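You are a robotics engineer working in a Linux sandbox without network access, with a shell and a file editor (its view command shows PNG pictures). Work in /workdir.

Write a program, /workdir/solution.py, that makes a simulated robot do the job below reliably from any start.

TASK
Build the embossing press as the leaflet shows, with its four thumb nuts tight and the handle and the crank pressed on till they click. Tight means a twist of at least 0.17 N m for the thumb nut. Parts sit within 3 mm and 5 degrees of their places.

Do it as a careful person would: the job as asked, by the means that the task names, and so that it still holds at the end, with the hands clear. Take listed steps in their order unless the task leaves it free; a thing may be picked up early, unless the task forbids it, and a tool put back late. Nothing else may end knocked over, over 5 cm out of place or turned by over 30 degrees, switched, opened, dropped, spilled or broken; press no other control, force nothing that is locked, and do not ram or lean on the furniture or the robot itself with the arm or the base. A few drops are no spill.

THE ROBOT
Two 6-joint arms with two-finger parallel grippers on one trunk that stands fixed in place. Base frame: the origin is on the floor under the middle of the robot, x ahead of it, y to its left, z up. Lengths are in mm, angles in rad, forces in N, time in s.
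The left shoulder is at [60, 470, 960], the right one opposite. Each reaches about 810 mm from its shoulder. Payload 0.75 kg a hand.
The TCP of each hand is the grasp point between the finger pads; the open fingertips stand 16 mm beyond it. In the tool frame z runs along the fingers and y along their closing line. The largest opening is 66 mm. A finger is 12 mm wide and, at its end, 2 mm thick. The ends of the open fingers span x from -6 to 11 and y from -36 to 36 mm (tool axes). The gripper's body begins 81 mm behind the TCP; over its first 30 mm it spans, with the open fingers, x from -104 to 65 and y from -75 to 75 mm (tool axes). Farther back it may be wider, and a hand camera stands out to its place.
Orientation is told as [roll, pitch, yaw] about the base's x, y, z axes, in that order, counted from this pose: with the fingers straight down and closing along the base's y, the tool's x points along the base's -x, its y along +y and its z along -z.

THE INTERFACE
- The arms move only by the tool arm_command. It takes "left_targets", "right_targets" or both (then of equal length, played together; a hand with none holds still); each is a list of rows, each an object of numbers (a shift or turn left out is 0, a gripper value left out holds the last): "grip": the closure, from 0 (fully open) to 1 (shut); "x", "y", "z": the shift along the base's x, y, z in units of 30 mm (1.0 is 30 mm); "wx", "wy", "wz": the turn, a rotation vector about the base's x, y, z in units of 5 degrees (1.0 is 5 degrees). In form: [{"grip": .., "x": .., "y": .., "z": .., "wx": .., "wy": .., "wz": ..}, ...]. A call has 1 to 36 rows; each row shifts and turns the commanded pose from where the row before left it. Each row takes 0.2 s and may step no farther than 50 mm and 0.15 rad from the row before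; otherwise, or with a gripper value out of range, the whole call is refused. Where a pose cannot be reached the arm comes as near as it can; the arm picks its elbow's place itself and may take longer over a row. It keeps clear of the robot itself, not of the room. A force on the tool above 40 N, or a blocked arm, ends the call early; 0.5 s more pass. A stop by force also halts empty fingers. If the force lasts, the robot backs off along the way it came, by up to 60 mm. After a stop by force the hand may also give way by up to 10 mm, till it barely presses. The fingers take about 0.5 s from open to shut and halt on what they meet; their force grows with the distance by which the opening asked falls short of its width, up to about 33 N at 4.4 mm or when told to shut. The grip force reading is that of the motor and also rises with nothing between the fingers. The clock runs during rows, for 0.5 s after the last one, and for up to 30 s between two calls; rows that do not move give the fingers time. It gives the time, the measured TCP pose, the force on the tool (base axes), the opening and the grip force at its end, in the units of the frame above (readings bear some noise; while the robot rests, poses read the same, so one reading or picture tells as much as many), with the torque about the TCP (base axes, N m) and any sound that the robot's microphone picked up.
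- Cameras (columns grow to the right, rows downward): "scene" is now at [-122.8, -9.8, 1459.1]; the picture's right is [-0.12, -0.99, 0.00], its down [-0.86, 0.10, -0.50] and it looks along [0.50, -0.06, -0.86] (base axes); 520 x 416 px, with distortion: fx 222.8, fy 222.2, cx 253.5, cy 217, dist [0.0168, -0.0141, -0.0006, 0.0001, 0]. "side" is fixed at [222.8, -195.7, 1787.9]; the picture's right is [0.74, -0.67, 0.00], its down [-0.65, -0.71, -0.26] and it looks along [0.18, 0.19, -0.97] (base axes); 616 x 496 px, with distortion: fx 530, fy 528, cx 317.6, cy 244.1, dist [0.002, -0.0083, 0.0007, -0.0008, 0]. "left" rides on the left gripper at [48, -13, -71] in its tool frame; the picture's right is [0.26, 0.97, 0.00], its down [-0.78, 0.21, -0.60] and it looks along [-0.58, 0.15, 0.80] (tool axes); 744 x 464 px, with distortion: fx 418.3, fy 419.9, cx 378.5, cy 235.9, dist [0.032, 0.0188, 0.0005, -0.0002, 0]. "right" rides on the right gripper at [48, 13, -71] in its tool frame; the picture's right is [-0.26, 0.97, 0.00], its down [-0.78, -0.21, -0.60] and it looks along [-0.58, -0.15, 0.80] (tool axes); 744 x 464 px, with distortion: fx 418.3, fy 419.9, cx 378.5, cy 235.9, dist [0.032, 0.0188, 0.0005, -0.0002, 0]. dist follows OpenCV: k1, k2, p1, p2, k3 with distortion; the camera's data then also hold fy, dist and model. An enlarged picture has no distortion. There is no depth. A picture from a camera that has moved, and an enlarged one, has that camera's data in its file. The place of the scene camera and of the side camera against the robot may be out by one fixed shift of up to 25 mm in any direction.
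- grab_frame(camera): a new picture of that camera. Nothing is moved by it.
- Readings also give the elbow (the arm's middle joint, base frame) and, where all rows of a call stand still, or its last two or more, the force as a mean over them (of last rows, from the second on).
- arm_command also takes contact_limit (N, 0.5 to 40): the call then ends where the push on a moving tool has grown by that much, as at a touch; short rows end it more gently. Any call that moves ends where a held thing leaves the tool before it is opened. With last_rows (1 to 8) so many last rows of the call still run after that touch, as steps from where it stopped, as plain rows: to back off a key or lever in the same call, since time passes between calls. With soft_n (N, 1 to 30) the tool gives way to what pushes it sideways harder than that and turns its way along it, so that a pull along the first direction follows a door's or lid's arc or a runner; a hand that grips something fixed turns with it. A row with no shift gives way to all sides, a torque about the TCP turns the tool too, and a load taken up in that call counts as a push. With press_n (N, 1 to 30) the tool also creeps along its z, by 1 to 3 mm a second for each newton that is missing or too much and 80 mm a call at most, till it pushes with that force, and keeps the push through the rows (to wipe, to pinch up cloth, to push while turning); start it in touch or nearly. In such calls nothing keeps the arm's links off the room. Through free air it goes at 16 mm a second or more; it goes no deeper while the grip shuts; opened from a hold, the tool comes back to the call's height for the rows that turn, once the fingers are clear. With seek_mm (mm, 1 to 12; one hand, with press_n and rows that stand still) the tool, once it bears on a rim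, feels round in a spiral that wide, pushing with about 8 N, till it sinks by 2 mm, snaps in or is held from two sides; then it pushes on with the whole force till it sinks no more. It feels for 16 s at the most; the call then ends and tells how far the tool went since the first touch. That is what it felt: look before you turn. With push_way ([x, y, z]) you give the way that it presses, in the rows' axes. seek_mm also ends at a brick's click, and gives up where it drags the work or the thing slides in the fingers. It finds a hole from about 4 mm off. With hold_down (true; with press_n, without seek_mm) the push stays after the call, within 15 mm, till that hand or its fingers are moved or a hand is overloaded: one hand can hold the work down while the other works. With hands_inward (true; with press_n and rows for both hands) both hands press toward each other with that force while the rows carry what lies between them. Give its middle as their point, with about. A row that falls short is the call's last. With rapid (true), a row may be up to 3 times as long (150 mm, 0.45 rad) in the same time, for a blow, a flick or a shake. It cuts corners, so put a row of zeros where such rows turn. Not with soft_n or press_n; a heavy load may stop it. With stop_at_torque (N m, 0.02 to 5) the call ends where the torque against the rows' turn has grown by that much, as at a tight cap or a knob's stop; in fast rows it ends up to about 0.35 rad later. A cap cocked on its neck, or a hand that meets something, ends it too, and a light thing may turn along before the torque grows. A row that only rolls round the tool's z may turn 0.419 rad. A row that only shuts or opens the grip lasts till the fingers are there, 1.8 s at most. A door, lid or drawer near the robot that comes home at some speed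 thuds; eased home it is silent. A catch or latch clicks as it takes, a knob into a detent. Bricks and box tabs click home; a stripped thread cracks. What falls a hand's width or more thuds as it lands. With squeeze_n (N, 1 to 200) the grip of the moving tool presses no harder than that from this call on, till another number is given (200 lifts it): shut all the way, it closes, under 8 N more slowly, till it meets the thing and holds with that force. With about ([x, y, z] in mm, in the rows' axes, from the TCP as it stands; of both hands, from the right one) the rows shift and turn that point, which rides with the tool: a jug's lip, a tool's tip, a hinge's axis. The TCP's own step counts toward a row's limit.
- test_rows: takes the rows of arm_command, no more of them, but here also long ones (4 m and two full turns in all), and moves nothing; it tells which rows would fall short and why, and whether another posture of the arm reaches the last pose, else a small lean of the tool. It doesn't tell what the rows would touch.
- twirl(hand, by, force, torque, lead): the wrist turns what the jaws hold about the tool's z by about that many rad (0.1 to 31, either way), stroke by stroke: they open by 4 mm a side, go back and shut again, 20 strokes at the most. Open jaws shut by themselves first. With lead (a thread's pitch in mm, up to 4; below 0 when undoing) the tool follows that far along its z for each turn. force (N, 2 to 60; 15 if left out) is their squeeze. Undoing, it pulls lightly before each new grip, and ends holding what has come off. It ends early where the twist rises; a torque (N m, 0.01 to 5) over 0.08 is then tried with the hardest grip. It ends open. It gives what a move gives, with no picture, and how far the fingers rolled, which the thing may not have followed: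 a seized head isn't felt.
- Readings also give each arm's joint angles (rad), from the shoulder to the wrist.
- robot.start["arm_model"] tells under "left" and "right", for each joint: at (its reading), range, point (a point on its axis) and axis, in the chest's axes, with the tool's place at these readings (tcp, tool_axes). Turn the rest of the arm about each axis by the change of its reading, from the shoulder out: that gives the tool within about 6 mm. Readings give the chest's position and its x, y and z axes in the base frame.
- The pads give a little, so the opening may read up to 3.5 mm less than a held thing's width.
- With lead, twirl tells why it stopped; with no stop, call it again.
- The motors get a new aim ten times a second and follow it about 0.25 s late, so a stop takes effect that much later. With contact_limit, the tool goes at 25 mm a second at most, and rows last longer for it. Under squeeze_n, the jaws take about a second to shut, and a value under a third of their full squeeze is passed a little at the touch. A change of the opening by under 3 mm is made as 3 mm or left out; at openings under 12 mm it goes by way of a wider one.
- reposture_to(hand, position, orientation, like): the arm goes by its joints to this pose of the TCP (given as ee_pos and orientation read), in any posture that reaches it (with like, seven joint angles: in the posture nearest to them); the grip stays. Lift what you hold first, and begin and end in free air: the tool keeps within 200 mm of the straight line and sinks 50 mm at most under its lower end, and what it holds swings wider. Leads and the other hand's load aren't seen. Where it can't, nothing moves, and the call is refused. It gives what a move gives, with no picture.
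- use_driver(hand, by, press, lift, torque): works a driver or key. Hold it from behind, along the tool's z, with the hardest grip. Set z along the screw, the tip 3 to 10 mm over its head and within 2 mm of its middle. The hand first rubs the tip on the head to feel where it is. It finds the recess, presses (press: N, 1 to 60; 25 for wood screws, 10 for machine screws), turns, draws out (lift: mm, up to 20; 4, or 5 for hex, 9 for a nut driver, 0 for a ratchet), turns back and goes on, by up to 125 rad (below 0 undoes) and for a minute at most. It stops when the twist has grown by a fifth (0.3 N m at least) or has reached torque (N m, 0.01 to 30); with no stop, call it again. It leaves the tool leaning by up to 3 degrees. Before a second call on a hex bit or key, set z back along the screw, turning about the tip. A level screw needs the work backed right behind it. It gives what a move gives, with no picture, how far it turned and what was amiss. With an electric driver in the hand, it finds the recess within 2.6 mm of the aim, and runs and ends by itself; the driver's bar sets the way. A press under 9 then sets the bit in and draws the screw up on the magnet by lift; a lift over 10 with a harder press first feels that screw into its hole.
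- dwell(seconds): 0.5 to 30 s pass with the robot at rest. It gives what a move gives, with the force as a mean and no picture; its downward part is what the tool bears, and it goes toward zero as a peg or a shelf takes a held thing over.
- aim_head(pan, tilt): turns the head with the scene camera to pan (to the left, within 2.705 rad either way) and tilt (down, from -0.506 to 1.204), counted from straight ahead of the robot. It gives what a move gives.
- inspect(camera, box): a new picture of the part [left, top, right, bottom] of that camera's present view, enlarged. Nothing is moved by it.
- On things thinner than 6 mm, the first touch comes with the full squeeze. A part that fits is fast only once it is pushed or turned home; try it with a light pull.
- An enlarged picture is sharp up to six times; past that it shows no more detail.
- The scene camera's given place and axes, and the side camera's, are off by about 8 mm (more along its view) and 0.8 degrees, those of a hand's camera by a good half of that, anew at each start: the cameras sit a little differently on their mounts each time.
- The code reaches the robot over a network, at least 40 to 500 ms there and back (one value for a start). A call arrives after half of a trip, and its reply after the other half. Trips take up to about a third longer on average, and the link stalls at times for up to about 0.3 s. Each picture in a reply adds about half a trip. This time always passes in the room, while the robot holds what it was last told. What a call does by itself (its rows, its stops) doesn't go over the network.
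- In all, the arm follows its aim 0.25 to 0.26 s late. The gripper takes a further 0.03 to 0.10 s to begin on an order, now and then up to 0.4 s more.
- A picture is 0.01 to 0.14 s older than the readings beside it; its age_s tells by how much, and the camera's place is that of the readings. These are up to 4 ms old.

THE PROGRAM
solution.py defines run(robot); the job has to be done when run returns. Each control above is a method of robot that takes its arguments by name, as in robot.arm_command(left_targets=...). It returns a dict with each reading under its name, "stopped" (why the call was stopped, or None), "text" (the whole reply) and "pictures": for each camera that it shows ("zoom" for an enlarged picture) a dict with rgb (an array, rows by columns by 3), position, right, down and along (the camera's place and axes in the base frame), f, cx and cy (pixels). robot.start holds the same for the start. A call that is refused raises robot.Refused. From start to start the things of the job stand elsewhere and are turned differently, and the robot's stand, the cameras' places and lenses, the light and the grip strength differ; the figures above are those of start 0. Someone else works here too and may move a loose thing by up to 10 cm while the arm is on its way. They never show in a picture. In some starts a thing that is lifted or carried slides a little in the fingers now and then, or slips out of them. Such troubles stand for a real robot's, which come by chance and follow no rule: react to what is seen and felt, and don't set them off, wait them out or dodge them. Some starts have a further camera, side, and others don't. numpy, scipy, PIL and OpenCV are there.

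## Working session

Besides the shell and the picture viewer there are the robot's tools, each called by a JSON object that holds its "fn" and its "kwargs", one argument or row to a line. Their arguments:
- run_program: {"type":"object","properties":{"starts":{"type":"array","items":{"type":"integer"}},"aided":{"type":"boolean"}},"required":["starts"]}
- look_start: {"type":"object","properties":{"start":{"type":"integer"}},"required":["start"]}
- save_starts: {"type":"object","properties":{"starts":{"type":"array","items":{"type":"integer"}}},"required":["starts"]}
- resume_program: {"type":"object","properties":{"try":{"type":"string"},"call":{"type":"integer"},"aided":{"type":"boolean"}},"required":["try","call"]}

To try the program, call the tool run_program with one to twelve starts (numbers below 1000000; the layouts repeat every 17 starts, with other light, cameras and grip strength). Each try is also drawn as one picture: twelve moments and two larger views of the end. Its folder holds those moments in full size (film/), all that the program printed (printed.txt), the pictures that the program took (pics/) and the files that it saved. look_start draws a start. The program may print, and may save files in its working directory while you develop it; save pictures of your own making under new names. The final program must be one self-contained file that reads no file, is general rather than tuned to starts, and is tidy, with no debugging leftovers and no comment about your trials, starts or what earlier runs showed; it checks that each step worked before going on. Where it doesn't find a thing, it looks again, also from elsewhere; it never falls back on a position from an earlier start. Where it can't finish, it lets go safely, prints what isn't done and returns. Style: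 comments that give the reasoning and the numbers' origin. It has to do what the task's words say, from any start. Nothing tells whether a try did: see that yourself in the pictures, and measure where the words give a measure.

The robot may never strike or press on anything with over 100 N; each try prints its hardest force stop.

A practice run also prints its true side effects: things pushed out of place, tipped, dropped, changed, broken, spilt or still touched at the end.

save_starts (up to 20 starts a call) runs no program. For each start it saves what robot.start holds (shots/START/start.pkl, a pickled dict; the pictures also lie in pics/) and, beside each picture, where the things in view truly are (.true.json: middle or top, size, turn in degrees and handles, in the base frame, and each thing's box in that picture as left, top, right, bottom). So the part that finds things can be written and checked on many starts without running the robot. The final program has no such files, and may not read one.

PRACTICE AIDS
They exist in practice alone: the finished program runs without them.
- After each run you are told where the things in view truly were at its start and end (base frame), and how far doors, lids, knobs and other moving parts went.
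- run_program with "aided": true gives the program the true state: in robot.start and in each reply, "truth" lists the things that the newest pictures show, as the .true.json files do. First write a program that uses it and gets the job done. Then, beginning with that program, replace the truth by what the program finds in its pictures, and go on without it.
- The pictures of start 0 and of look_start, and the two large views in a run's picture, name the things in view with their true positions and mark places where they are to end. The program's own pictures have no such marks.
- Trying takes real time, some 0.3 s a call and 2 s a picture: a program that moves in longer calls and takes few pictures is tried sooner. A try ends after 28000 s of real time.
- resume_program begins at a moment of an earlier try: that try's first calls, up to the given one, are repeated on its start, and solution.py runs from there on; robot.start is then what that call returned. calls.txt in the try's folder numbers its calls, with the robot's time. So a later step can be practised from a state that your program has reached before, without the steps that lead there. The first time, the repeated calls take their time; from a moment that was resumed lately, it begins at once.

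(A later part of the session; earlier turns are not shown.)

```bash
cd /workdir; cat src/d_chain.py src/e_belief.py src/f_arm.py
```

```text
# ----------------------------------------------------------------------------------------------
# Kinematics.
# ----------------------------------------------------------------------------------------------

MOVING = [0, 1, 3, 4, 5, 6]         # of the seven joints in the readings, the third is rigid
DOWN = np.diag([-1.0, 1.0, -1.0])   # the tool's axes at the orientation [0, 0, 0]


def spun(axis, angles, vectors):
    """Vectors turned about one axis, each by its angle."""
    along = (vectors @ axis)[..., None] * axis
    return along + (vectors - along) * np.cos(angles)[..., None] - vectors @ skew(axis) * np.sin(angles)[..., None]


def angle_about(axis, a, b):
    return np.arctan2(-(a @ skew(axis) * b).sum(-1), (a * b).sum(-1) - (a @ axis) * (b @ axis))


class Chain:
    """An arm as its model tells: a turntable, a shoulder, an elbow, and a wrist whose three axes meet."""

    def __init__(self, model, chest):
        self.at = np.array(model["at"])[MOVING]
        self.low, self.high = np.array(model["range"])[MOVING].T
        self.points = np.array(model["point"])[MOVING] + chest
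        self.axes = unit(np.array(model["axis"])[MOVING])
        u, _, vt = np.linalg.svd(np.array(model["tool_axes"]).T)
        self.tool = pose(np.array(model["tcp"]) + chest, u @ vt)
        self.shoulder, self.elbow, self.wrist = self.points[[1, 2, 4]]
        self.wrist_in_tool = apply(inv(self.tool), self.wrist)

    def links(self, q):
        """The tool's pose, and a point and the axis of each joint."""
        R, t, points, axes = np.eye(3), np.zeros(3), [], []
        for point, axis, angle in zip(self.points, self.axes, q - self.at):
            points.append(R @ point + t)
            axes.append(R @ axis)
            R = R @ rot(axis * angle)
            t = points[-1] - R @ point
        return pose(t, R) @ self.tool, np.array(points), np.array(axes)

    def pose(self, q):
        return self.links(q)[0]

    def jacobian(self, q):
        T, points, axes = self.links(q)
        return np.c_[np.cross(axes, T[:3, 3] - points), axes].T

    def solve(self, T, zeros=0.0):
        """The angles, elbow up and wrist bent down, for one pose or many; and the room (rad) that
        each posture has to a joint's end, a stretched elbow or a straight wrist."""
        a = self.axes
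        upper, fore = self.elbow - self.shoulder, self.wrist - self.elbow
        goal = T[..., :3, :3] @ self.wrist_in_tool + T[..., :3, 3] - self.shoulder
        cosine = (norm(goal) ** 2 - upper @ upper - fore @ fore) / (2 * norm(upper) * norm(fore))
        swing = angle_about(a[0], upper + fore, goal)
        bend = np.arccos(np.clip(cosine, -1, 1)) - angle_about(a[2], upper, fore)
        lift = angle_about(a[1], upper + spun(a[2], bend, fore), spun(a[0], -swing, goal))
        across, along = (spun(a[2], -bend, spun(a[1], -lift, spun(a[0], -swing, T[..., :3, :3] @ (axis @ self.tool[:3, :3]))))
                         for axis in a[4:])
        pitch = np.arccos(np.clip(along @ a[3], -1, 1)) - np.arccos(a[3] @ a[5])
        twist = angle_about(a[3], spun(a[4], pitch, a[5]), along)
        roll = angle_about(a[5], a[4], spun(a[4], -pitch, spun(a[3], -twist, across)))
        q = wrap(self.at - zeros + np.stack([swing, lift, bend, twist, pitch, roll], -1))
        room = np.minimum(q - np.maximum(self.low, (-9, -9, 0.2, -9, 0.15, -9)), self.high - q).min(-1)
        return q, np.where(cosine < 1, room, -1)


# ----------------------------------------------------------------------------------------------
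# What is known about where things are: one Kalman filter over the arms' errors, the cameras'
# mounts and the parts' poses. So every look at a part also calibrates the arm that looks.
# ----------------------------------------------------------------------------------------------

def lever(offset):
    """Turns a step about one point into the same motion about the point that far from it."""
    A = np.eye(6)
    A[:3, 3:] = -skew(offset)
    return A


class Thing:
    """A part or a camera. Its pose is kept in the axes of its holder: an arm, a part, or the room."""

    def __init__(self, kind, local, holder=None):
        self.kind, self.local, self.holder = kind, local, holder
        self.solids = SHAPES.get(kind, [])
        self.slot = None

    @property
    def frame(self):
        return np.eye(4) if self.holder is None else self.holder.T

    @property
    def T(self):
        return self.frame @ self.local

    @property
    def body(self):
        return placed(self.solids, self.T)

    @property
    def corners(self):
        return apply(self.T, corners_of(self.solids))

    @property
    def middle(self):
        return apply(self.T, middle_of(self.solids))

    def motion(self, point):
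        return lever(point - self.T[:3, 3]) @ np.kron(np.eye(2), self.frame[:3, :3])

    def correct(self, step):
        self.local = stepped(self.local, step)


class Belief:
    def __init__(self):
        self.items = []
        self.cov = np.zeros((0, 0))

    def add(self, item, cov):
        item.slot = np.arange(len(cov)) + len(self.cov)
        self.cov = np.pad(self.cov, (0, len(cov)))
        self.items.append(item)
        self.loosen(item.slot, cov)
        return item

    def loosen(self, slot, cov):
        self.cov[np.ix_(slot, slot)] += cov

    def unsettle(self, thing, cov):
        """The thing may have moved by about that much (room axes)."""
        self.loosen(thing.slot, in_axes(thing.frame.T, cov))

    def forget(self, slot, cov):
        self.cov[slot] = self.cov[:, slot] = 0
        self.loosen(slot, cov)

    def put(self, thing, T, cov, holder=None):
        """The thing is now at T, give or take cov (room axes), and moves with that holder."""
        thing.holder = holder
        thing.local = inv(thing.frame) @ T
        self.forget(thing.slot, in_axes(thing.frame.T, cov))

    def sensitivity(self, thing, other):
        """How the thing's pose, as seen from the other, changes with all the unknowns."""
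        H = np.zeros((6, len(self.cov)))
        point = thing.T[:3, 3]
        for sign, link in ((1, thing), (-1, other)):
            while link is not None and link.slot is not None:
                H[:, link.slot] += sign * link.motion(point)
                link = link.holder
        return H

    def doubt(self, thing, other):
        H = self.sensitivity(thing, other)
        return H @ self.cov @ H.T + spread(0.02, 0.02, 0.01, 0.01)

    def learn(self, thing, camera, fit):
        """Take in a fit that was made with doubt(thing, camera) as its prior."""
        H, doubt = self.sensitivity(thing, camera), self.doubt(thing, camera)
        gain = self.cov @ H.T @ np.linalg.inv(doubt)
        left = np.linalg.inv(np.linalg.inv(doubt) + fit.information)
        self.cov -= gain @ (doubt - left) @ gain.T
        self.cov = (self.cov + self.cov.T) / 2
        seen = inv(camera.T) @ fit.T
        for _ in range(2):      # the second round makes up for the first being linear
            change = gain @ step_between(thing.T, camera.T @ seen)
            self.cov += np.diag((0.05 * change) ** 2)
            for item in self.items:
                if change[item.slot].any():
                    item.correct(change[item.slot])


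# ----------------------------------------------------------------------------------------------
# The arms.
# ----------------------------------------------------------------------------------------------

# A joint stops this far (rad) short of its aim, and sags by this much for each mm that its load
# stands out. Both come from comparing aims with readings; the rest is learnt move by move.
FRICTION = np.array([2.7, 13.2, 7.6, 3.0, 3.8, 2.5]) / 1e3
SAG = np.array([0, 4.3, 2.8, 3.0, 1.0, 0]) / 1e5
SCATTER = np.array([1.3, 3.0, 4.5, 2.0, 3.5, 2.5]) / 1e3
STIFFNESS = np.array([50, 265, 190, 55, 37, 9.5]) * 1e3      # N mm a rad, from the joints' lag under load
ROW_UNITS = np.array([30, 30, 30, 5 * DEG, 5 * DEG, 5 * DEG])
WIDEST, FULL_SQUEEZE = 66.0, 200


class Trouble(Exception):
    """A step didn't work out; whoever asked for it may try another way."""


class Stopped(Trouble):
    """A move was cut short."""


class Arm:
    """One arm. Postures q are in the terms of the readings; poses T are true ones.

    The filter's unknowns are the joints' zero errors, the error of the arm's stand, and the
    rounding of the present readings.
    """

    holder = None

    def __init__(self, robot, name, belief):
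        self.robot, self.name, self.belief = robot, name, belief
        self.side = 1 if name == "left" else -1
        self.chain = Chain(robot.start["arm_model"][name], robot.start["chest position"])
        self.zeros, self.rounding, self.stand = np.zeros(6), np.zeros(6), np.eye(4)
        # The task gives 2 to 6 degrees at the tool; pictures show that most of it is in the wrist.
        belief.add(self, np.diag(np.r_[[0.012] * 3, [0.04] * 3, [5] * 3, [0.008] * 3, [0] * 6] ** 2))
        self.q, self.squeeze, self.held, self.busy, self.clicks = self.chain.at, None, None, False, 0
        self.read(robot.start)
        self.lose_aim()
        self.align()

    def pose_at(self, q):
        return self.stand @ self.chain.pose(q + self.zeros + self.rounding)

    def postures(self, T):
        """The postures that put the tool at these poses, and the room that each has."""
        return self.chain.solve(inv(self.stand) @ T, self.zeros + self.rounding)

    def reaches(self, T, room=0.03):
        return self.postures(T)[1].min() > room

    def motion(self, point):
        joints = np.kron(np.eye(2), self.stand[:3, :3]) @ self.chain.jacobian(self.q + self.zeros)
        joints = lever(point - self.T[:3, 3]) @ joints
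        return np.c_[joints, lever(point - self.chain.shoulder), joints]

    def correct(self, change):
        self.zeros, self.rounding = self.zeros + change[:6], self.rounding + change[12:]
        shoulder = pose(self.chain.shoulder)
        self.stand = stepped(shoulder, change[6:12]) @ inv(shoulder) @ self.stand
        self.T = self.pose_at(self.q)

    def read(self, reply):
        axes = Rotation.from_euler("xyz", reply[self.name + "_orientation"]).as_matrix() @ DOWN
        q = np.array(reply[self.name + "_joint angles"])[MOVING]
        # The pose is given more finely than the angles, so they are trimmed to it.
        miss = step_between(self.chain.pose(q), pose(reply[self.name + "_ee_pos"], axes))
        q = q + np.clip(np.linalg.lstsq(self.chain.jacobian(q), miss, rcond=None)[0], -0.01, 0.01)
        moved = np.abs(q - self.q)
        if moved.max() > 3e-4:
            # Encoder steps are 1.5 mrad; what the links flex by changes slowly with the posture.
            self.rounding = np.zeros(6)
            self.belief.forget(self.slot[12:], np.eye(6) * 0.0007 ** 2)
            self.belief.loosen(self.slot[:6], np.eye(6) * 0.0012 ** 2 * min(norm(moved), 1))
        self.q, self.T = q, self.pose_at(q)
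        self.opening = reply[self.name + "_gripper_width"]
        self.force = np.array(reply[self.name + "_ft_force"])
        self.twist = np.array(reply[self.name + "_wrist_torque"]) @ -axes[:, 2]
        self.reply = reply

    def sag(self, q):
        T, points, axes = self.chain.links(q)
        loads = np.array([points[4]] * 3 + [T[:3, 3]] * 3)
        return SAG * np.cross(axes, loads - points)[:, 2]

    def lose_aim(self):
        self.aim, self.aligned = self.chain.pose(self.q), False
        self.bias, self.bias_doubt = np.zeros(6), 9 * SCATTER ** 2

    def align(self):
        """Rows count from the commanded pose, which no reading tells; a move by the joints sets it anew."""
        aim = self.chain.pose(self.q + self.sag(self.q))
        position, angles = aim[:3, 3].round(1), Rotation.from_matrix(aim[:3, :3] @ DOWN).as_euler("xyz").round(3)
        with suppress(Trouble):     # it is refused too near to things, and then waits for another time
            self.call("reposture_to", hand=self.name, position=position.tolist(), orientation=angles.tolist(),
                      like=self.reply[self.name + "_joint angles"])
            self.aim = pose(position, Rotation.from_euler("xyz", angles).as_matrix() @ DOWN)
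            self.bias, self.bias_doubt, self.aligned = np.zeros(6), 4 * SCATTER ** 2, True

    def call(self, control, **arguments):
        try:
            self.read(getattr(self.robot, control)(**arguments))
        except self.robot.Refused as refusal:
            raise Trouble(f"the {self.name} arm refused: {refusal}") from None
        self.clicks += "click" in self.reply["text"]
        if self.reply["stopped"]:
            self.lose_aim()         # a stop makes the measured pose the commanded one
            raise Stopped(self.reply["stopped"])

    def send(self, aims, opening=None, **options):
        """Play rows that lead through these aims of the joints."""
        rows, reached, aim = [], [], self.aim
        for q in aims:
            whole = step_between(aim, self.chain.pose(q))
            count = int(max(norm(whole[:3]) / 48, norm(whole[3:]) / 0.145)) + 1
            step = np.r_[np.round(whole[:3] / count, 1), np.round(whole[3:] / count, 4)]    # as the robot rounds
            for _ in range(count):
                aim = stepped(aim, step)
                reached.append(aim)
                rows.append(dict(zip(("x", "y", "z", "wx", "wy", "wz"), (step / ROW_UNITS).tolist())))
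        if opening is not None:
            rows[0]["grip"] = float(np.clip(1 - opening / WIDEST, 0, 1))
        for first in range(0, len(rows), 36):
            self.call("arm_command", **{self.name + "_targets": rows[first:first + 36]}, **options)
            self.aim = reached[first:first + 36][-1]

    def play(self, path, free=True, push=ORIGIN, **options):
        """Follow postures, aiming ahead by each joint's friction and by its lag under the push (N).
        A joint that isn't to move is aimed at the middle of its dead band, where friction holds it."""
        path = np.array([self.q] * 3 + list(path))
        ways = np.clip((path[3:] - path[:-3]) / 0.002, -1, 1)
        ways = np.where(np.abs(path[3:] - path[2:-1]) > 0.002, np.sign(path[3:] - path[2:-1]), ways)
        self.send([q + self.sag(q) + self.bias + way * FRICTION + push @ self.chain.jacobian(q)[:3] / STIFFNESS
                   for q, way in zip(path[3:], ways)], **options)
        if free:        # what is left over in free air is the arm's own error
            self.bias_doubt += SCATTER ** 2 * (0.1 + 3 * min(norm(path[-1] - path[0]), 1))
            gain = np.abs(ways[-1]) * self.bias_doubt / (self.bias_doubt + SCATTER ** 2)
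            self.bias = np.clip(self.bias + gain * (path[-1] - self.q), -0.03, 0.03)
            self.bias_doubt *= 1 - gain

    def relax(self):
        self.play([self.q], free=False)

    def line(self, goal, start=None, pitch=12.0, room=0.0):
        """Postures along the straight way to a pose, about pitch mm apart; None if out of reach."""
        start = self.T if start is None else start
        whole = step_between(start, goal)
        count = int(max(norm(whole[:3]), 200 * norm(whole[3:])) / pitch) + 1
        path, rooms = self.postures(np.array([stepped(start, whole * i / count) for i in range(count + 1)]))
        return list(path[1:]) if rooms[1:].min() > room and np.abs(np.diff(path, axis=0)).max() < 1 else None

    def slide(self, goal, pitch=12.0, **options):
        path = self.line(goal, pitch=pitch, room=-0.1)
        if path is None:
            raise Trouble(f"the {self.name} arm doesn't reach")
        self.play(path, **options)

    def miss(self, goal):
        """How far off the tool is, in mm; a turn counts as it shows 40 mm from the TCP."""
        step = step_between(self.T, goal)
        return max(norm(step[:3] * (1, 1, 0.7)), 40 * norm(step[3:]))

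    def settle(self, goal, within, tries=5):
        for _ in range(tries):
            if self.miss(goal) < within:
                break
            self.slide(goal)

    def grip(self, opening, squeeze=None):
        options = {} if squeeze in (None, self.squeeze) else {"squeeze_n": squeeze}
        self.squeeze = squeeze or self.squeeze
        row = {"grip": float(np.clip(1 - opening / WIDEST, 0, 1))}
        self.call("arm_command", **{self.name + "_targets": [row, row]}, **options)
```

```bash
cd /workdir; cat src/g_sight.py src/h_survey.py
```

```text
# ----------------------------------------------------------------------------------------------
# Looking at things.
# ----------------------------------------------------------------------------------------------

TABLE = 740.0       # heights count from the table's top; a different stand shows as an error of the arms
GROUND = ("table", "tray", "small parts' tray")


class Camera(Thing):
    def __init__(self, robot, name, picture, local, holder=None):
        super().__init__(name, local, holder)
        self.robot = robot
        self.f, self.centre = picture["f"], np.array([picture["cx"], picture["cy"]])
        self.size = np.array(picture["rgb"].shape[1::-1])

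    def look(self, points=None, margin=6.0):
        """An enlarged picture that holds the points with a margin (mm), or else the whole view."""
        low, high = np.zeros(2), self.size
        if points is not None:
            local = apply(inv(self.T), points)
            depth = np.maximum(local[:, 2:], 20)
            low = np.clip(self.centre + self.f * ((local[:, :2] - margin) / depth).min(0), 0, self.size)
            high = np.clip(self.centre + self.f * ((local[:, :2] + margin) / depth).max(0), 0, self.size)
        extent = self.size * np.clip(((high - low) / self.size).max(), 1 / 6, 1)    # sharp up to six times
        corner = np.clip((low + high - extent) / 2, 0, self.size - extent)
        reply = self.robot.inspect(camera=self.kind, box=[int(v) for v in np.r_[corner, corner + extent]])
        view = View(reply["pictures"]["zoom"], self.T)
        view.camera = self
        return view


def near_sight(view, solids, corners):
    """Those solids that come near the line of sight to a shape with these corners."""
    middle = corners.mean(0)
    reach = norm(corners - middle).max() + 15
    sight = np.linspace(view.eye, middle, 40)
    return [s for s in solids if norm(sight - s.middle).min() < reach + s.reach]


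class Sight:
    """The robot's arms and cameras, and the parts that it knows of."""

    def __init__(self, robot):
        self.robot, self.belief, self.parts = robot, Belief(), []
        self.arms = [Arm(robot, name, self.belief) for name in ("left", "right")]
        for arm in self.arms:
            picture = robot.start["pictures"][arm.name]
            mount = inv(arm.T) @ camera_pose(picture)
            arm.camera = self.belief.add(Camera(robot, arm.name, picture, mount, arm), spread(5, 5, 0.7, 0.7))
            arm.fingers = self.belief.add(Thing("fingers", np.eye(4), arm), spread(0.05, 0.05, 0.05, 0.05))

    def in_front(self, view, thing):
        """All that is known and could hide the thing from this view's camera."""
        solids = [s for arm in self.arms if thing is not arm.fingers for s in fingers(arm.opening, arm.T)]
        solids += [s for arm in self.arms if view.camera is not arm.camera for s in placed(PALM, arm.T)]
        solids += [s for part in self.parts if part is not thing and part.kind not in GROUND for s in part.body]
        return [s for s in solids if (s.middle - view.eye) @ view.T[:3, 2] > 15]

    def screens(self, view, thing):
        return near_sight(view, self.in_front(view, thing), thing.corners)

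    def fit(self, view, thing):
        view.T = view.camera.T
        return locate(view, thing.solids, thing.T, self.belief.doubt(thing, view.camera), self.screens(view, thing))

    def see(self, view, thing, *moves, mover=None, least=0.55):
        """Find the thing near where it should be, and learn from that. Tells whether it is there.

        The moves are covariances of ever larger shifts that it (or the mover that carries it) may
        have made. A right fit finds some 80 % of the edges; below that the next one is tried.
        """
        before, best, cov = self.belief.cov, None, None
        for move in moves or [np.zeros((6, 6))]:
            self.belief.cov = before.copy()
            self.belief.unsettle(mover or thing, move)
            fit = self.fit(view, thing)
            if best is None or fit.quality > best.quality + 0.05:
                best, cov = fit, self.belief.cov
            if best.quality > 0.78 or len(fit.hits) < 40:
                break
        self.belief.cov = cov if best.quality >= least else before
        if best.quality >= least:
            self.belief.learn(thing, view.camera, best)
        return best.quality >= least


# ----------------------------------------------------------------------------------------------
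# Finding things whose place isn't known: colour patches suggest places, the outline in colour
# picks the likely turns, and the edges decide.
# ----------------------------------------------------------------------------------------------

# The colour by which a kind is spotted, and about how wide (mm) that patch is.
MARKS = {"base": ("teal", 130), "tray": ("wood", 250), "frame": ("teal", 40), "guard": ("red", 35),
         "bridge": ("teal", 65), "feed plate": ("white", 50), "brass roller": ("brass", 35),
         "steel roller": ("white", 16), "crank": ("red", 18), "block": ("bronze", 32), "nut": ("yellow", 23),
         "handle": ("black", 24), "pad": ("black", 24)}
RAISED = {"bridge": 9, "steel roller": 1, "brass roller": 1}      # by their holders on the tray
WORKPLACE = np.array([(x, y, TABLE) for x in (220, 830) for y in (-640, 600)])     # as far as the arms reach


class Survey(Sight):
    def __init__(self, robot):
        super().__init__(robot)
        self.head = self.base = self.table = None
        self.trays = []

    def on_table(self, points, margin=0.0):
        inside = ((points[..., :2] > WORKPLACE[0, :2]) & (points[..., :2] < WORKPLACE[-1, :2])).all(-1)
        return inside if self.table is None else inside & (apply(inv(self.table.T), points)[..., 0] > margin)

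    def ground(self, points):
        """The height of what lies under these points, and whether that is one plain surface."""
        for tray_ in self.trays:
            local = apply(inv(tray_.T), points)[:, :2]
            beyond = (np.abs(local) - (155, 130)).max(1)
            if beyond.min() < 3:
                plain = beyond.max() < -6 and all(norm(local - s.middle[:2]).min() > 15 for s in tray_.solids[5:])
                return TABLE + TRAY_FLOOR * (beyond < 0).mean(), plain
        return TABLE, True

    def leeway(self, solids, T, across, yaw):
        """The doubt about a shape that lies at about T. On a rim or holder it may be 4 mm higher at one end."""
        corners = apply(T, corners_of(solids))
        if solids[0].colour == "wood" or self.ground(corners)[1]:
            return spread(across, 0.3, 0.2, yaw)
        return spread(across, 3, 4 / norm(corners - corners.mean(0)).max() / DEG, yaw)

    def search(self, view, kind, count, rests=1, thing=None):
        """Poses at which the view shows a thing of this kind that isn't known yet, with scores up to 2."""
        view.T = view.camera.T
        solids, (colour, width) = SHAPES[kind], MARKS[kind]
        screens = self.in_front(view, thing)
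        colours = Colours(view, screens)
        floor = view.on_level(np.mgrid[:view.size[0], :view.size[1]].T, TABLE + 10)
        scale = view.f / norm(floor[view.size[1] // 2, view.size[0] // 2] - view.eye)
        mark = corners_of([s for s in solids if s.colour == colour])
        reach = int(0.8 * scale * norm(mark - mark.mean(0)).max())
        found = []
        for pixel in colours.patches(colour, width * scale, self.on_table(floor, -10), count + 4):
            guesses = []
            level = self.ground(floor[None, pixel[1], pixel[0]])[0]
            level += RAISED.get(kind, 0) * (level > TABLE)
            for up in RESTS.get(kind, [Z])[:rests]:
                period = 360 / len(LIKE.get(kind, [0])) if abs(up[2]) == 1 else 360
                for yaw in np.arange(0, period, 30 if period < 90 else 7.5) * DEG:
                    T = resting(kind, up, Z * level, yaw)
                    spot = apply(T, mark.mean(0))
                    guesses.append(colours.match(solids, shifted(T, view.on_level(pixel, spot[2]) - spot), reach))
            guesses.sort(key=lambda guess: -guess[0])
            guesses = [guess for guess in guesses[:40] if guess[0] > max(0.38, guesses[0][0] - 0.15)]
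            if guesses:
                near = near_sight(view, screens, apply(guesses[0][1], corners_of(solids)))
                guesses.sort(key=lambda guess: -guess[0] - 2 * rough_fit(view, solids, guess[1], near, 6)[2])
                found.append(max((self.weigh(view, colours, solids, T, near) for _, T in guesses[:2 + rests]),
                                 key=lambda weighed: weighed[0]))
        return found

    def weigh(self, view, colours, solids, T, screens):
        """Fit a guess to the edges, and score it by edges and colours."""
        doubt = self.leeway(solids, T, 5, 3) + self.belief.doubt(Thing(None, T), view.camera)
        fit = locate(view, solids, T, doubt, screens, 6)
        return fit.quality + colours.match(solids, fit.T)[0], fit.T, T

    def best_found(self, views, kind, count, rests=1, thing=None):
        """Of what the views show, the best few that don't overlap: each with its view, fit and guess."""
        found = [(score, view, T, guess) for view in views for score, T, guess in self.search(view, kind, count, rests, thing)]
        chosen = []
        for score, view, T, guess in sorted(found, key=lambda f: -f[0]):
            if score > (1.25 if kind in ("nut", "feed plate") else 1.1) and all(gap(SHAPES[kind], T, cloud(placed(SHAPES[kind], c[1]), 3)) > 3
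                                    or norm(T[:3, 3] - c[1][:3, 3]) > 0.8 * MARKS[kind][1] for c in chosen):
                chosen.append((view, T, guess))
        return chosen[:count]

    def adopt(self, thing, view, T, guess):
        """Take a found pose for the thing, and learn from the view about both the thing and the camera."""
        doubt = self.leeway(thing.solids, guess, 60, 20)
        self.belief.put(thing, guess, doubt)
        doubt = self.belief.doubt(thing, view.camera)
        fit = refine(view, thing.solids, T, guess, doubt, self.screens(view, thing), spread(1, 1, 1, 1))
        fit.T = view.camera.T @ inv(view.T) @ fit.T
        self.belief.learn(thing, view.camera, fit)
        return thing

    def new_part(self, kind, T=np.eye(4), cov=np.eye(6)):
        self.parts.append(self.belief.add(Thing(kind, T), cov))
        return self.parts[-1]

    def of_kind(self, kind):
        return [part for part in self.parts if part.kind == kind]

    def take_stock(self, views, wanted, rests=1):
        """Find the wanted things that aren't known yet."""
        for kind, count in wanted.items():
            missing = count - len(self.of_kind(kind))
            if missing > 0:
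                for found in self.best_found(views, kind, missing, max(rests, 2 * (kind == "handle"))):
                    self.adopt(self.new_part(kind), *found)

    def furniture(self, tiles, wide):
        """Find the two trays, and from them the table's near edge and the leaflet behind them."""
        self.take_stock(tiles, {"tray": 2})
        self.trays = sorted(self.of_kind("tray"), key=lambda t: -t.T[1, 3])
        if len(self.trays) < 2:
            raise Trouble("the trays aren't both in sight")
        for tray_ in self.trays:
            tray_.local = flat_pose(*tray_.T[:3, 3], wrap(yaw_of(tray_.T), np.pi))
        self.trays[0].kind = "small parts' tray"
        self.trays[0].solids = SHAPES[self.trays[0].kind]
        between = pose(np.mean([t.T[:3, 3] for t in self.trays], axis=0))
        self.table = self.new_part("table", shifted(between, -X * 205), spread(12, 0.01, 0.01, 1))
        self.see(tiles[1], self.table)
        self.see(wide, self.new_part("leaflet", shifted(between, X * 220), spread(25, 0.1, 0.1, 4)), least=0.35)
```

```bash
cd /workdir; cat src/i_plan.py; cat dev/hooks.py dev/build.py
```

```text
# ----------------------------------------------------------------------------------------------
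# Moving about without touching anything, and finding places to look from.
# ----------------------------------------------------------------------------------------------

# The robot's own deck, and the end of the workplace on the right, where a wall is near.
ROOM = [box((-200, 185), (-700, 700), (500, 835), "black", pitch=60),
        box((-200, 1000), (-900, -640), (500, 1600), "white", pitch=60)]
# A hand as a few balls (middle and radius), which is enough to keep the two arms apart.
HAND_BALLS = np.array([(3, 0, -10, 38), (0, 0, -55, 60), (0, 45, -100, 50), (0, -45, -100, 50), (-70, 0, -110, 55),
                       (45, 0, -90, 45), (0, 0, -160, 55)], float)
NUDGED, SHOVED = spread(0.4, 0.02, 0.02, 0.25), spread(3, 0.05, 0.05, 2.5)     # of a thing that stands level


def cloud(solids, every=1):
    """Points along the solids' edges, each with its radius."""
    return np.concatenate([s.edges[::every, [0, 1, 2, 12]] for s in solids] + [np.zeros((0, 4))])


def gap(solids, T, points):
    """The least distance (negative: overlap) between solids at pose T and a cloud, up to 25 mm."""
    local, least = apply(inv(T), points[:, :3]), 25.0
    for solid in solids:
        near = ((local > solid.corners.min(0) - 40) & (local < solid.corners.max(0) + 40)).all(1)
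        if near.any():
            least = min(least, (-depth_in([solid], local[near]) - points[near, 3]).min())
    return least


class Obstacles:
    def __init__(self, solids):
        self.solids, self.points = solids, cloud(solids, 2)
        self.lows, self.highs = (np.array([end(s.corners, 0) for s in solids]) for end in (np.min, np.max))

    def clearance(self, movers, T):
        """How near the movers, given in the axes of T, come to these solids or the table."""
        points = cloud(movers, 2)
        points[:, :3] = apply(T, points[:, :3])
        low, high = points[:, :3].min(0) - 40, points[:, :3].max(0) + 40
        near = itertools.compress(self.solids, ((self.highs > low) & (self.lows < high)).all(1))
        return min(apply(T, corners_of(movers))[:, 2].min() - TABLE, gap(near, np.eye(4), points),
                   gap(movers, T, self.points[((self.points[:, :3] > low) & (self.points[:, :3] < high)).all(1)]))


def balls(arm, q):
    T, joints, _ = arm.chain.links(q + arm.zeros)
    limbs = np.r_[np.linspace(joints[1], joints[2], 5), np.linspace(joints[2], joints[4], 7)]
    return np.r_[np.c_[apply(T, HAND_BALLS[:, :3]), HAND_BALLS[:, 3]], np.c_[limbs, np.full(len(limbs), 55)]]


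def apart(first, second):
    return (norm(first[:, None, :3] - second[:, :3]) - first[:, None, 3] - second[:, 3]).min()


def backed(T, distance):
    return T @ pose(-Z * distance)


def lean_of(T):
    return np.arccos(np.clip(-T[..., 2, 2], -1, 1))


def within_reach(arm, T):
    """The pose, moved toward the shoulder or away from it as far as is needed to reach it."""
    inward = unit((arm.chain.shoulder - backed(T, 200)[:3, 3]) * (1, 1, 0))
    poses = np.array([shifted(T, inward * d) for d in sorted(range(-100, 200, 10), key=abs)])
    return poses[np.argmax(arm.postures(poses)[1] > 0.02)]


def strain(q, room):
    """A cost for postures in which fine moves are poor: near an end, or with the forearm rolled over."""
    return np.where(room > 0.05, 10 * np.maximum(0.3 - room, 0) + 2 * np.maximum(np.abs(q[..., 3]) - 1.6, 0), np.inf)


def sweep(arm, start, end):
    """Postures that go by the joints from one posture to another, at some 170 mm a second."""
    far = norm(arm.chain.pose(end)[:3, 3] - arm.chain.pose(start)[:3, 3])
    return list(np.linspace(start, end, int(max(far / 35, np.abs(end - start).max() / 0.13)) + 2))


class Mover(Survey):
    def other(self, arm):
        return self.arms[arm is self.arms[0]]

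    def obstacles(self, *but):
        return Obstacles([s for part in self.parts if part not in (self.table, *but) for s in part.body] + ROOM)

    def route(self, arm, goal, opening):
        """The clearest way to the goal, and by how many mm it lacks room: direct if that is free,
        else rising first and coming down at the end."""
        movers = fingers(opening) + PALM + (placed(arm.held.solids, arm.held.local) if arm.held else [])
        obstacles, others = self.obstacles(arm.held), balls(self.other(arm), self.other(arm).q)

        def room(q):
            return min(obstacles.clearance(movers, arm.pose_at(q)), apart(balls(arm, q), others))

        ends = [(T[:3, 3], room(arm.postures(T)[0]) - 1.5) for T in (arm.T, goal)]
        low, high = sorted((arm.T[2, 3], goal[2, 3]))
        best = (np.inf, None)
        for height in (low, high + 25, high + 70, high + 120, high + 190):
            over = [within_reach(arm, shifted(T, Z * (height - T[2, 3]))) if T[2, 3] < height else T for T in (arm.T, goal)]
            up, down = arm.line(over[0], pitch=25, room=-0.1), arm.line(goal, over[1], pitch=20, room=-0.1)
            if up is None or down is None:
                continue
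            path, lack = up + sweep(arm, up[-1], arm.postures(over[1])[0]) + down, 0
            # A moving arm trails and cuts corners, so it wants 18 mm of room except near the two ends.
            for q in path:
                place = arm.pose_at(q)[:3, 3]
                lack = max(lack, min(18, *(slack + 0.15 * norm(place - end) for end, slack in ends)) - room(q))
                if lack >= best[0]:
                    break
            else:
                best = (lack, path)
            if lack == 0:
                break
        return best

    def travel(self, arm, goal, opening=None):
        """Bring the tool to a pose through free air; the other arm makes way if need be."""
        if not arm.reaches(goal, 0.0):
            raise Trouble(f"the {arm.name} arm doesn't reach")
        other, widest = self.other(arm), max(arm.opening, opening or 0)
        if apart(balls(arm, arm.postures(goal)[0]), balls(other, other.q)) < 15:
            self.park(other)
        lack, path = self.route(arm, goal, widest)
        if lack > 6 and not other.busy and self.base is not None:
            arm.busy, was_busy = True, arm.busy
            with suppress(Trouble):
                self.park(other)
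            arm.busy = was_busy
            lack, path = self.route(arm, goal, widest)
        if lack > 13:
            raise Trouble(f"the {arm.name} arm has no free way")
        arm.play(path, opening=opening)
        if not arm.aligned:
            arm.align()

    def park(self, arm):
        """Beside the head camera's view of the table, and high above all that is on it."""
        goal = pose((300, arm.side * 400, 1080), DOWN)
        if arm.busy:
            raise Trouble("the arms are in each other's way")
        if arm.miss(goal) > 20:
            self.travel(arm, goal)

    def eye_poses(self, arm, point, distance, elevations):
        """Tool poses all round from which the hand's camera looks at the point between its open fingers."""
        rolls = np.array([turn(Z * roll * DEG) @ turn(-X * 0.15) @ inv(arm.camera.local) for roll in range(0, 360, 15)])
        for elevation, azimuth in itertools.product(elevations, range(0, 360, 15)):
            along = rot(Z * azimuth * DEG) @ rot(Y * elevation * DEG) @ X
            right = unit(np.cross(along, Z))
            poses = pose(point - distance * along, np.c_[right, np.cross(along, right), along]) @ rolls
            costs = strain(*arm.postures(poses)) + 2 * lean_of(poses)
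            if costs.min() < 2.6:
                yield poses[costs.argmin()]

    def watch(self, arm, point, things, distance=270, elevations=(26, 38, 50), facing=ORIGIN, shun=()):
        """Put the hand's camera where it sees most of the things, across the other hand's line of
        sight and along the facing direction, and clear of the postures that the other arm will take."""
        other, camera = self.other(arm), arm.camera
        obstacles, hand = self.obstacles(), fingers(WIDEST) + PALM
        others = np.concatenate([balls(other, q) for q in (other.q, *shun)])
        scored = []
        for T in self.eye_poses(arm, point, distance, elevations):
            q = arm.postures(T)[0]
            if T[2, 3] < TABLE + 60 or apart(balls(arm, q), others) < 30 or obstacles.clearance(hand, T) < 20:
                continue
            lens = Pinhole(T @ camera.local, camera.f, camera.centre, camera.size)
            sight = unit(point - lens.eye)
            score = (0.6 * abs(sight @ facing) - 0.5 * abs(sight @ unit(point - other.camera.T[:3, 3])) + 0.4 * sight[2]
                     - 0.04 * np.abs(q - arm.q).max())
            scored.append((score, T, lens))
        if not scored:
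            raise Trouble(f"the {arm.name} hand finds no place to look from")
        blinds = fingers(other.opening, other.T) + placed(PALM, other.T)
        screens = [blinds + [s for part in self.parts if part is not thing and part.kind not in GROUND for s in part.body]
                   for thing in things]

        def worth(score, _, lens):
            shares = [len(Outline(lens, t.solids, t.T, near_sight(lens, s, t.corners), 10 ** 6).points) / len(cloud(t.solids))
                      for t, s in zip(things, screens)]
            return score + 2.5 * np.mean(np.sqrt(shares))

        goal = max(sorted(scored, key=lambda s: -s[0])[:12], key=lambda s: worth(*s))[1]
        if arm.miss(goal) > 20 or apart(balls(arm, arm.q), others) < 20 or arm.opening < WIDEST - 5:
            self.travel(arm, goal, WIDEST)

    def look_down(self, arm, point, distance, roll=0.0, lean=0.0):
        """Put the hand's camera over the point, the hand leaning no more than its reach asks."""
        outward = point - arm.chain.shoulder
        obstacles = self.obstacles()
        for angle in np.arange(lean, 1.2, 0.1):
            T = pose(axes=rot(Z * np.arctan2(outward[1], outward[0])) @ rot(-Y * angle) @ DOWN @ rot(Z * roll))
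            T = shifted(T, point - apply(T @ arm.camera.local, distance * unit((0, -0.15, 1))))
            if arm.reaches(T, 0.15) and obstacles.clearance(fingers(WIDEST) + PALM, T) > 20:
                return self.travel(arm, T, WIDEST)
        raise Trouble(f"the {arm.name} hand finds no place to look from")

    def tiles(self):
        """The workplace in three overlapping pictures of about 1 mm a pixel."""
        return [self.head.look(np.array([(500, y + side * 285, TABLE) for side in SIDES])) for y in (270, -50, -370)]

    def survey(self):
        """Calibrate the hands' cameras, find everything, then calibrate the arms on the base."""
        for arm in self.arms:       # the fingers' outlines against the bright wall tell where the camera sits
            self.travel(arm, pose((520, arm.side * 330, 1180), rot(-1.1 * Y) @ DOWN))
            for opening in (WIDEST, 20):
                arm.grip(opening)
                arm.fingers.solids = fingers(arm.opening)
                self.see(arm.camera.look(), arm.fingers)
            arm.grip(WIDEST)
            self.park(arm)
        self.robot.aim_head(pan=0.0, tilt=0.9)
        picture = self.robot.grab_frame(camera="scene")["pictures"]["scene"]
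        self.head = self.belief.add(Camera(self.robot, "scene", picture, camera_pose(picture)), spread(14, 16, 0.6, 0.6))
        tiles, wide = self.tiles(), self.head.look(np.r_[WORKPLACE, WORKPLACE[2:] + Z * 300])
        for views in (tiles[1:2], tiles, [wide]):
            self.take_stock(views, {"base": 1})
        if not self.parts:
            raise Trouble("the base isn't in sight")
        self.base = self.parts[0]
        self.furniture(tiles, wide)
        for views, rests in ((tiles[::2], 1), (tiles, 5)):
            self.take_stock(views, KIT, rests)
        for arm in self.arms:
            for roll, lean in ((0, 0), (1.2, 0.3), (-1.2, 0)):
                with suppress(Trouble):
                    self.look_down(arm, apply(self.base.T, Z * 30), 290, roll, lean)
                    self.check_base(arm)
            self.park(arm)

    def check_base(self, arm, *moves):
        if not self.see(arm.camera.look(), self.base, *moves):
            self.refind(self.base)

    def refind(self, part):
        """Look for a part that isn't where it was thought to be: round that place, then all over
        the table, then with the hands' cameras behind the press and the trays' tall parts."""
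        was = np.r_[part.middle[:2], TABLE + 20]
        self.belief.put(part, pose(-Z * 1e4), np.eye(6))      # out of everything's way while it is missing
        for arm in self.arms:
            self.park(arm)
        for views in self.searching_views(was):
            for found in self.best_found(views, part.kind, 1, 5, part):
                return self.adopt(part, *found)
        raise Trouble(f"the {part.kind} is nowhere to be seen")

    def searching_views(self, place):
        yield [self.head.look(place[None], 130)]
        yield self.tiles()
        for point in (place, self.base.T[:3, 3] + X * 110):
            for arm in sorted(self.arms, key=lambda a: norm(a.chain.shoulder - point)):
                with suppress(Trouble):
                    self.look_down(arm, point, 360)
                    yield [arm.camera.look()]
# ---- dev only: recording, overlays
import pickle, time, os, traceback
np.set_printoptions(suppress=True, linewidth=200, precision=1)
_LOG = open('log.txt', 'w', buffering=1)
class Rec:
    def __init__(s, r):
        s._r = r; s.start = r.start; s.Refused = r.Refused; s.n = 0; s.t = 0; s.truth = r.start.get('truth'); s.pics = 0
        global REC; REC = s
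    def __getattr__(s, name):
        if name.startswith('__'): raise AttributeError(name)
        def f(**k):
            out = getattr(s._r, name)(**k); s.n += 1; s.t = out.get('t', s.t); s.truth = out.get('truth') or s.truth
            s.pics += name in ('inspect', 'grab_frame')
            extra = [l for l in out['text'].split('\n') if not l.startswith(('t:', 'left', 'right', 'chest', 'head', 'stops so'))]
            if name not in ('inspect', 'grab_frame') and (extra or out['stopped']): log('   !', name, out['stopped'], ' | '.join(extra)[:400])
            return out
        return f
    def __getstate__(s): return {}
def log(*a): print('[%d %.0fs]' % (REC.n, REC.t), *a, file=_LOG)
def sd(step): return step / [1, 1, 1, DEG, DEG, DEG]
def overlay(view, items, name):
    im = cv2.LUT(view.rgb[:, :, ::-1].copy(), (255 * (np.arange(256) / 255) ** .75).astype(np.uint8))
    for solids, T, scr, col in items:
        o = Outline(view, solids, T, scr, most=500)
        if len(o.points):
            for p in o.seen(view, T)[1]: cv2.circle(im, tuple(int(x) for x in p * 16), 10, col, -1, cv2.LINE_AA, 4)
    cv2.putText(im, name, (3, 16), 0, .6, (0, 0, 0), 3); cv2.putText(im, name, (3, 16), 0, .6, (0, 255, 255), 1)
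    os.makedirs('o', exist_ok=True); cv2.imwrite('o/' + name.replace(' ', '_') + '.jpg', im)
_fit = Sight.fit
def _fit2(self, view, thing, *a, **k):
    t0 = time.process_time(); f = _fit(self, view, thing, *a, **k); t1 = time.process_time() - t0
    d = np.sqrt(np.diag(self.belief.doubt(thing, view.camera)))
    if not len(f.hits): return f
    log('   fit', view.camera.kind[0], thing.kind, 'q %.2f n %d' % (f.quality, len(f.hits)), 'd', sd(step_between(thing.T, f.T)), 'sd', sd(d), '%.1fs' % t1)
    overlay(view, [(thing.solids, f.T, self.screens(view, thing), (0, 255, 0) if f.quality > .5 else (0, 0, 255))], '%04d %s%s' % (REC.n, thing.kind, self.parts.index(thing) if thing in self.parts else ''))
    return f
Sight.fit = _fit2
NAMES = {'press base': ('base', (-9, 0, 55)), 'side frame': ('frame', (0, 0, 36.5)), 'bronze bearing block': ('block', (0, 0, 14)), 'pressure pad': ('pad', (0, 0, 5)),
         'plain steel roller': ('steel roller', (5.5, 0, 0)), 'ribbed brass roller': ('brass roller', (-4, 0, 0)), 'feed plate': ('feed plate', (0, 0, 20.5)),
         'gear guard': ('guard', (0, 0, 38)), 'top bridge': ('bridge', (0, 0, 4)), 'thumb nut': ('nut', (0, 0, 7))}
def true_pose(t):
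    kind, c = NAMES[t['name']]
    return kind, flat_pose(*t['centre'], (t['yaw'] - 90 * ('roller' in kind)) * DEG) @ pose(-np.array(c))
import sys, types
def _module():
    m = types.ModuleType(__name__); m.__dict__.update(globals()); sys.modules[__name__] = m
def save(S, tag=''):
    _module()
    class P(pickle.Pickler):
        def persistent_id(s, o): return 'robot' if isinstance(o, Rec) else None
    with open('state%d.pkl' % REC.n, 'wb') as f: P(f).dump(S)
    log('SAVED', tag)
def load(path):
    _module()
    class U(pickle.Unpickler):
        def persistent_load(s, p): return REC
        def find_class(s, m, n): return globals()[n] if m == '<run_path>' else super().find_class(m, n)
    REC.n = int(path.split('state')[-1][:-4])
    return U(open(path, 'rb')).load()
import sys,glob,re
# build.py [experiment.py] : src/*.py (+ experiment, whose run() overrides) -> solution.py
open('/workdir/solution.py','w').write('def run(robot):\n    raise RuntimeError("build failed")\n')
s=''.join(open(f).read() for f in sorted(glob.glob('/workdir/src/*.py')))
for f in sys.argv[1:]: s+='\n\n'+open(f).read()
compile(s,'built','exec'); open('/workdir/solution.py','w').write(s); print(s.count('\n'),'lines')
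```

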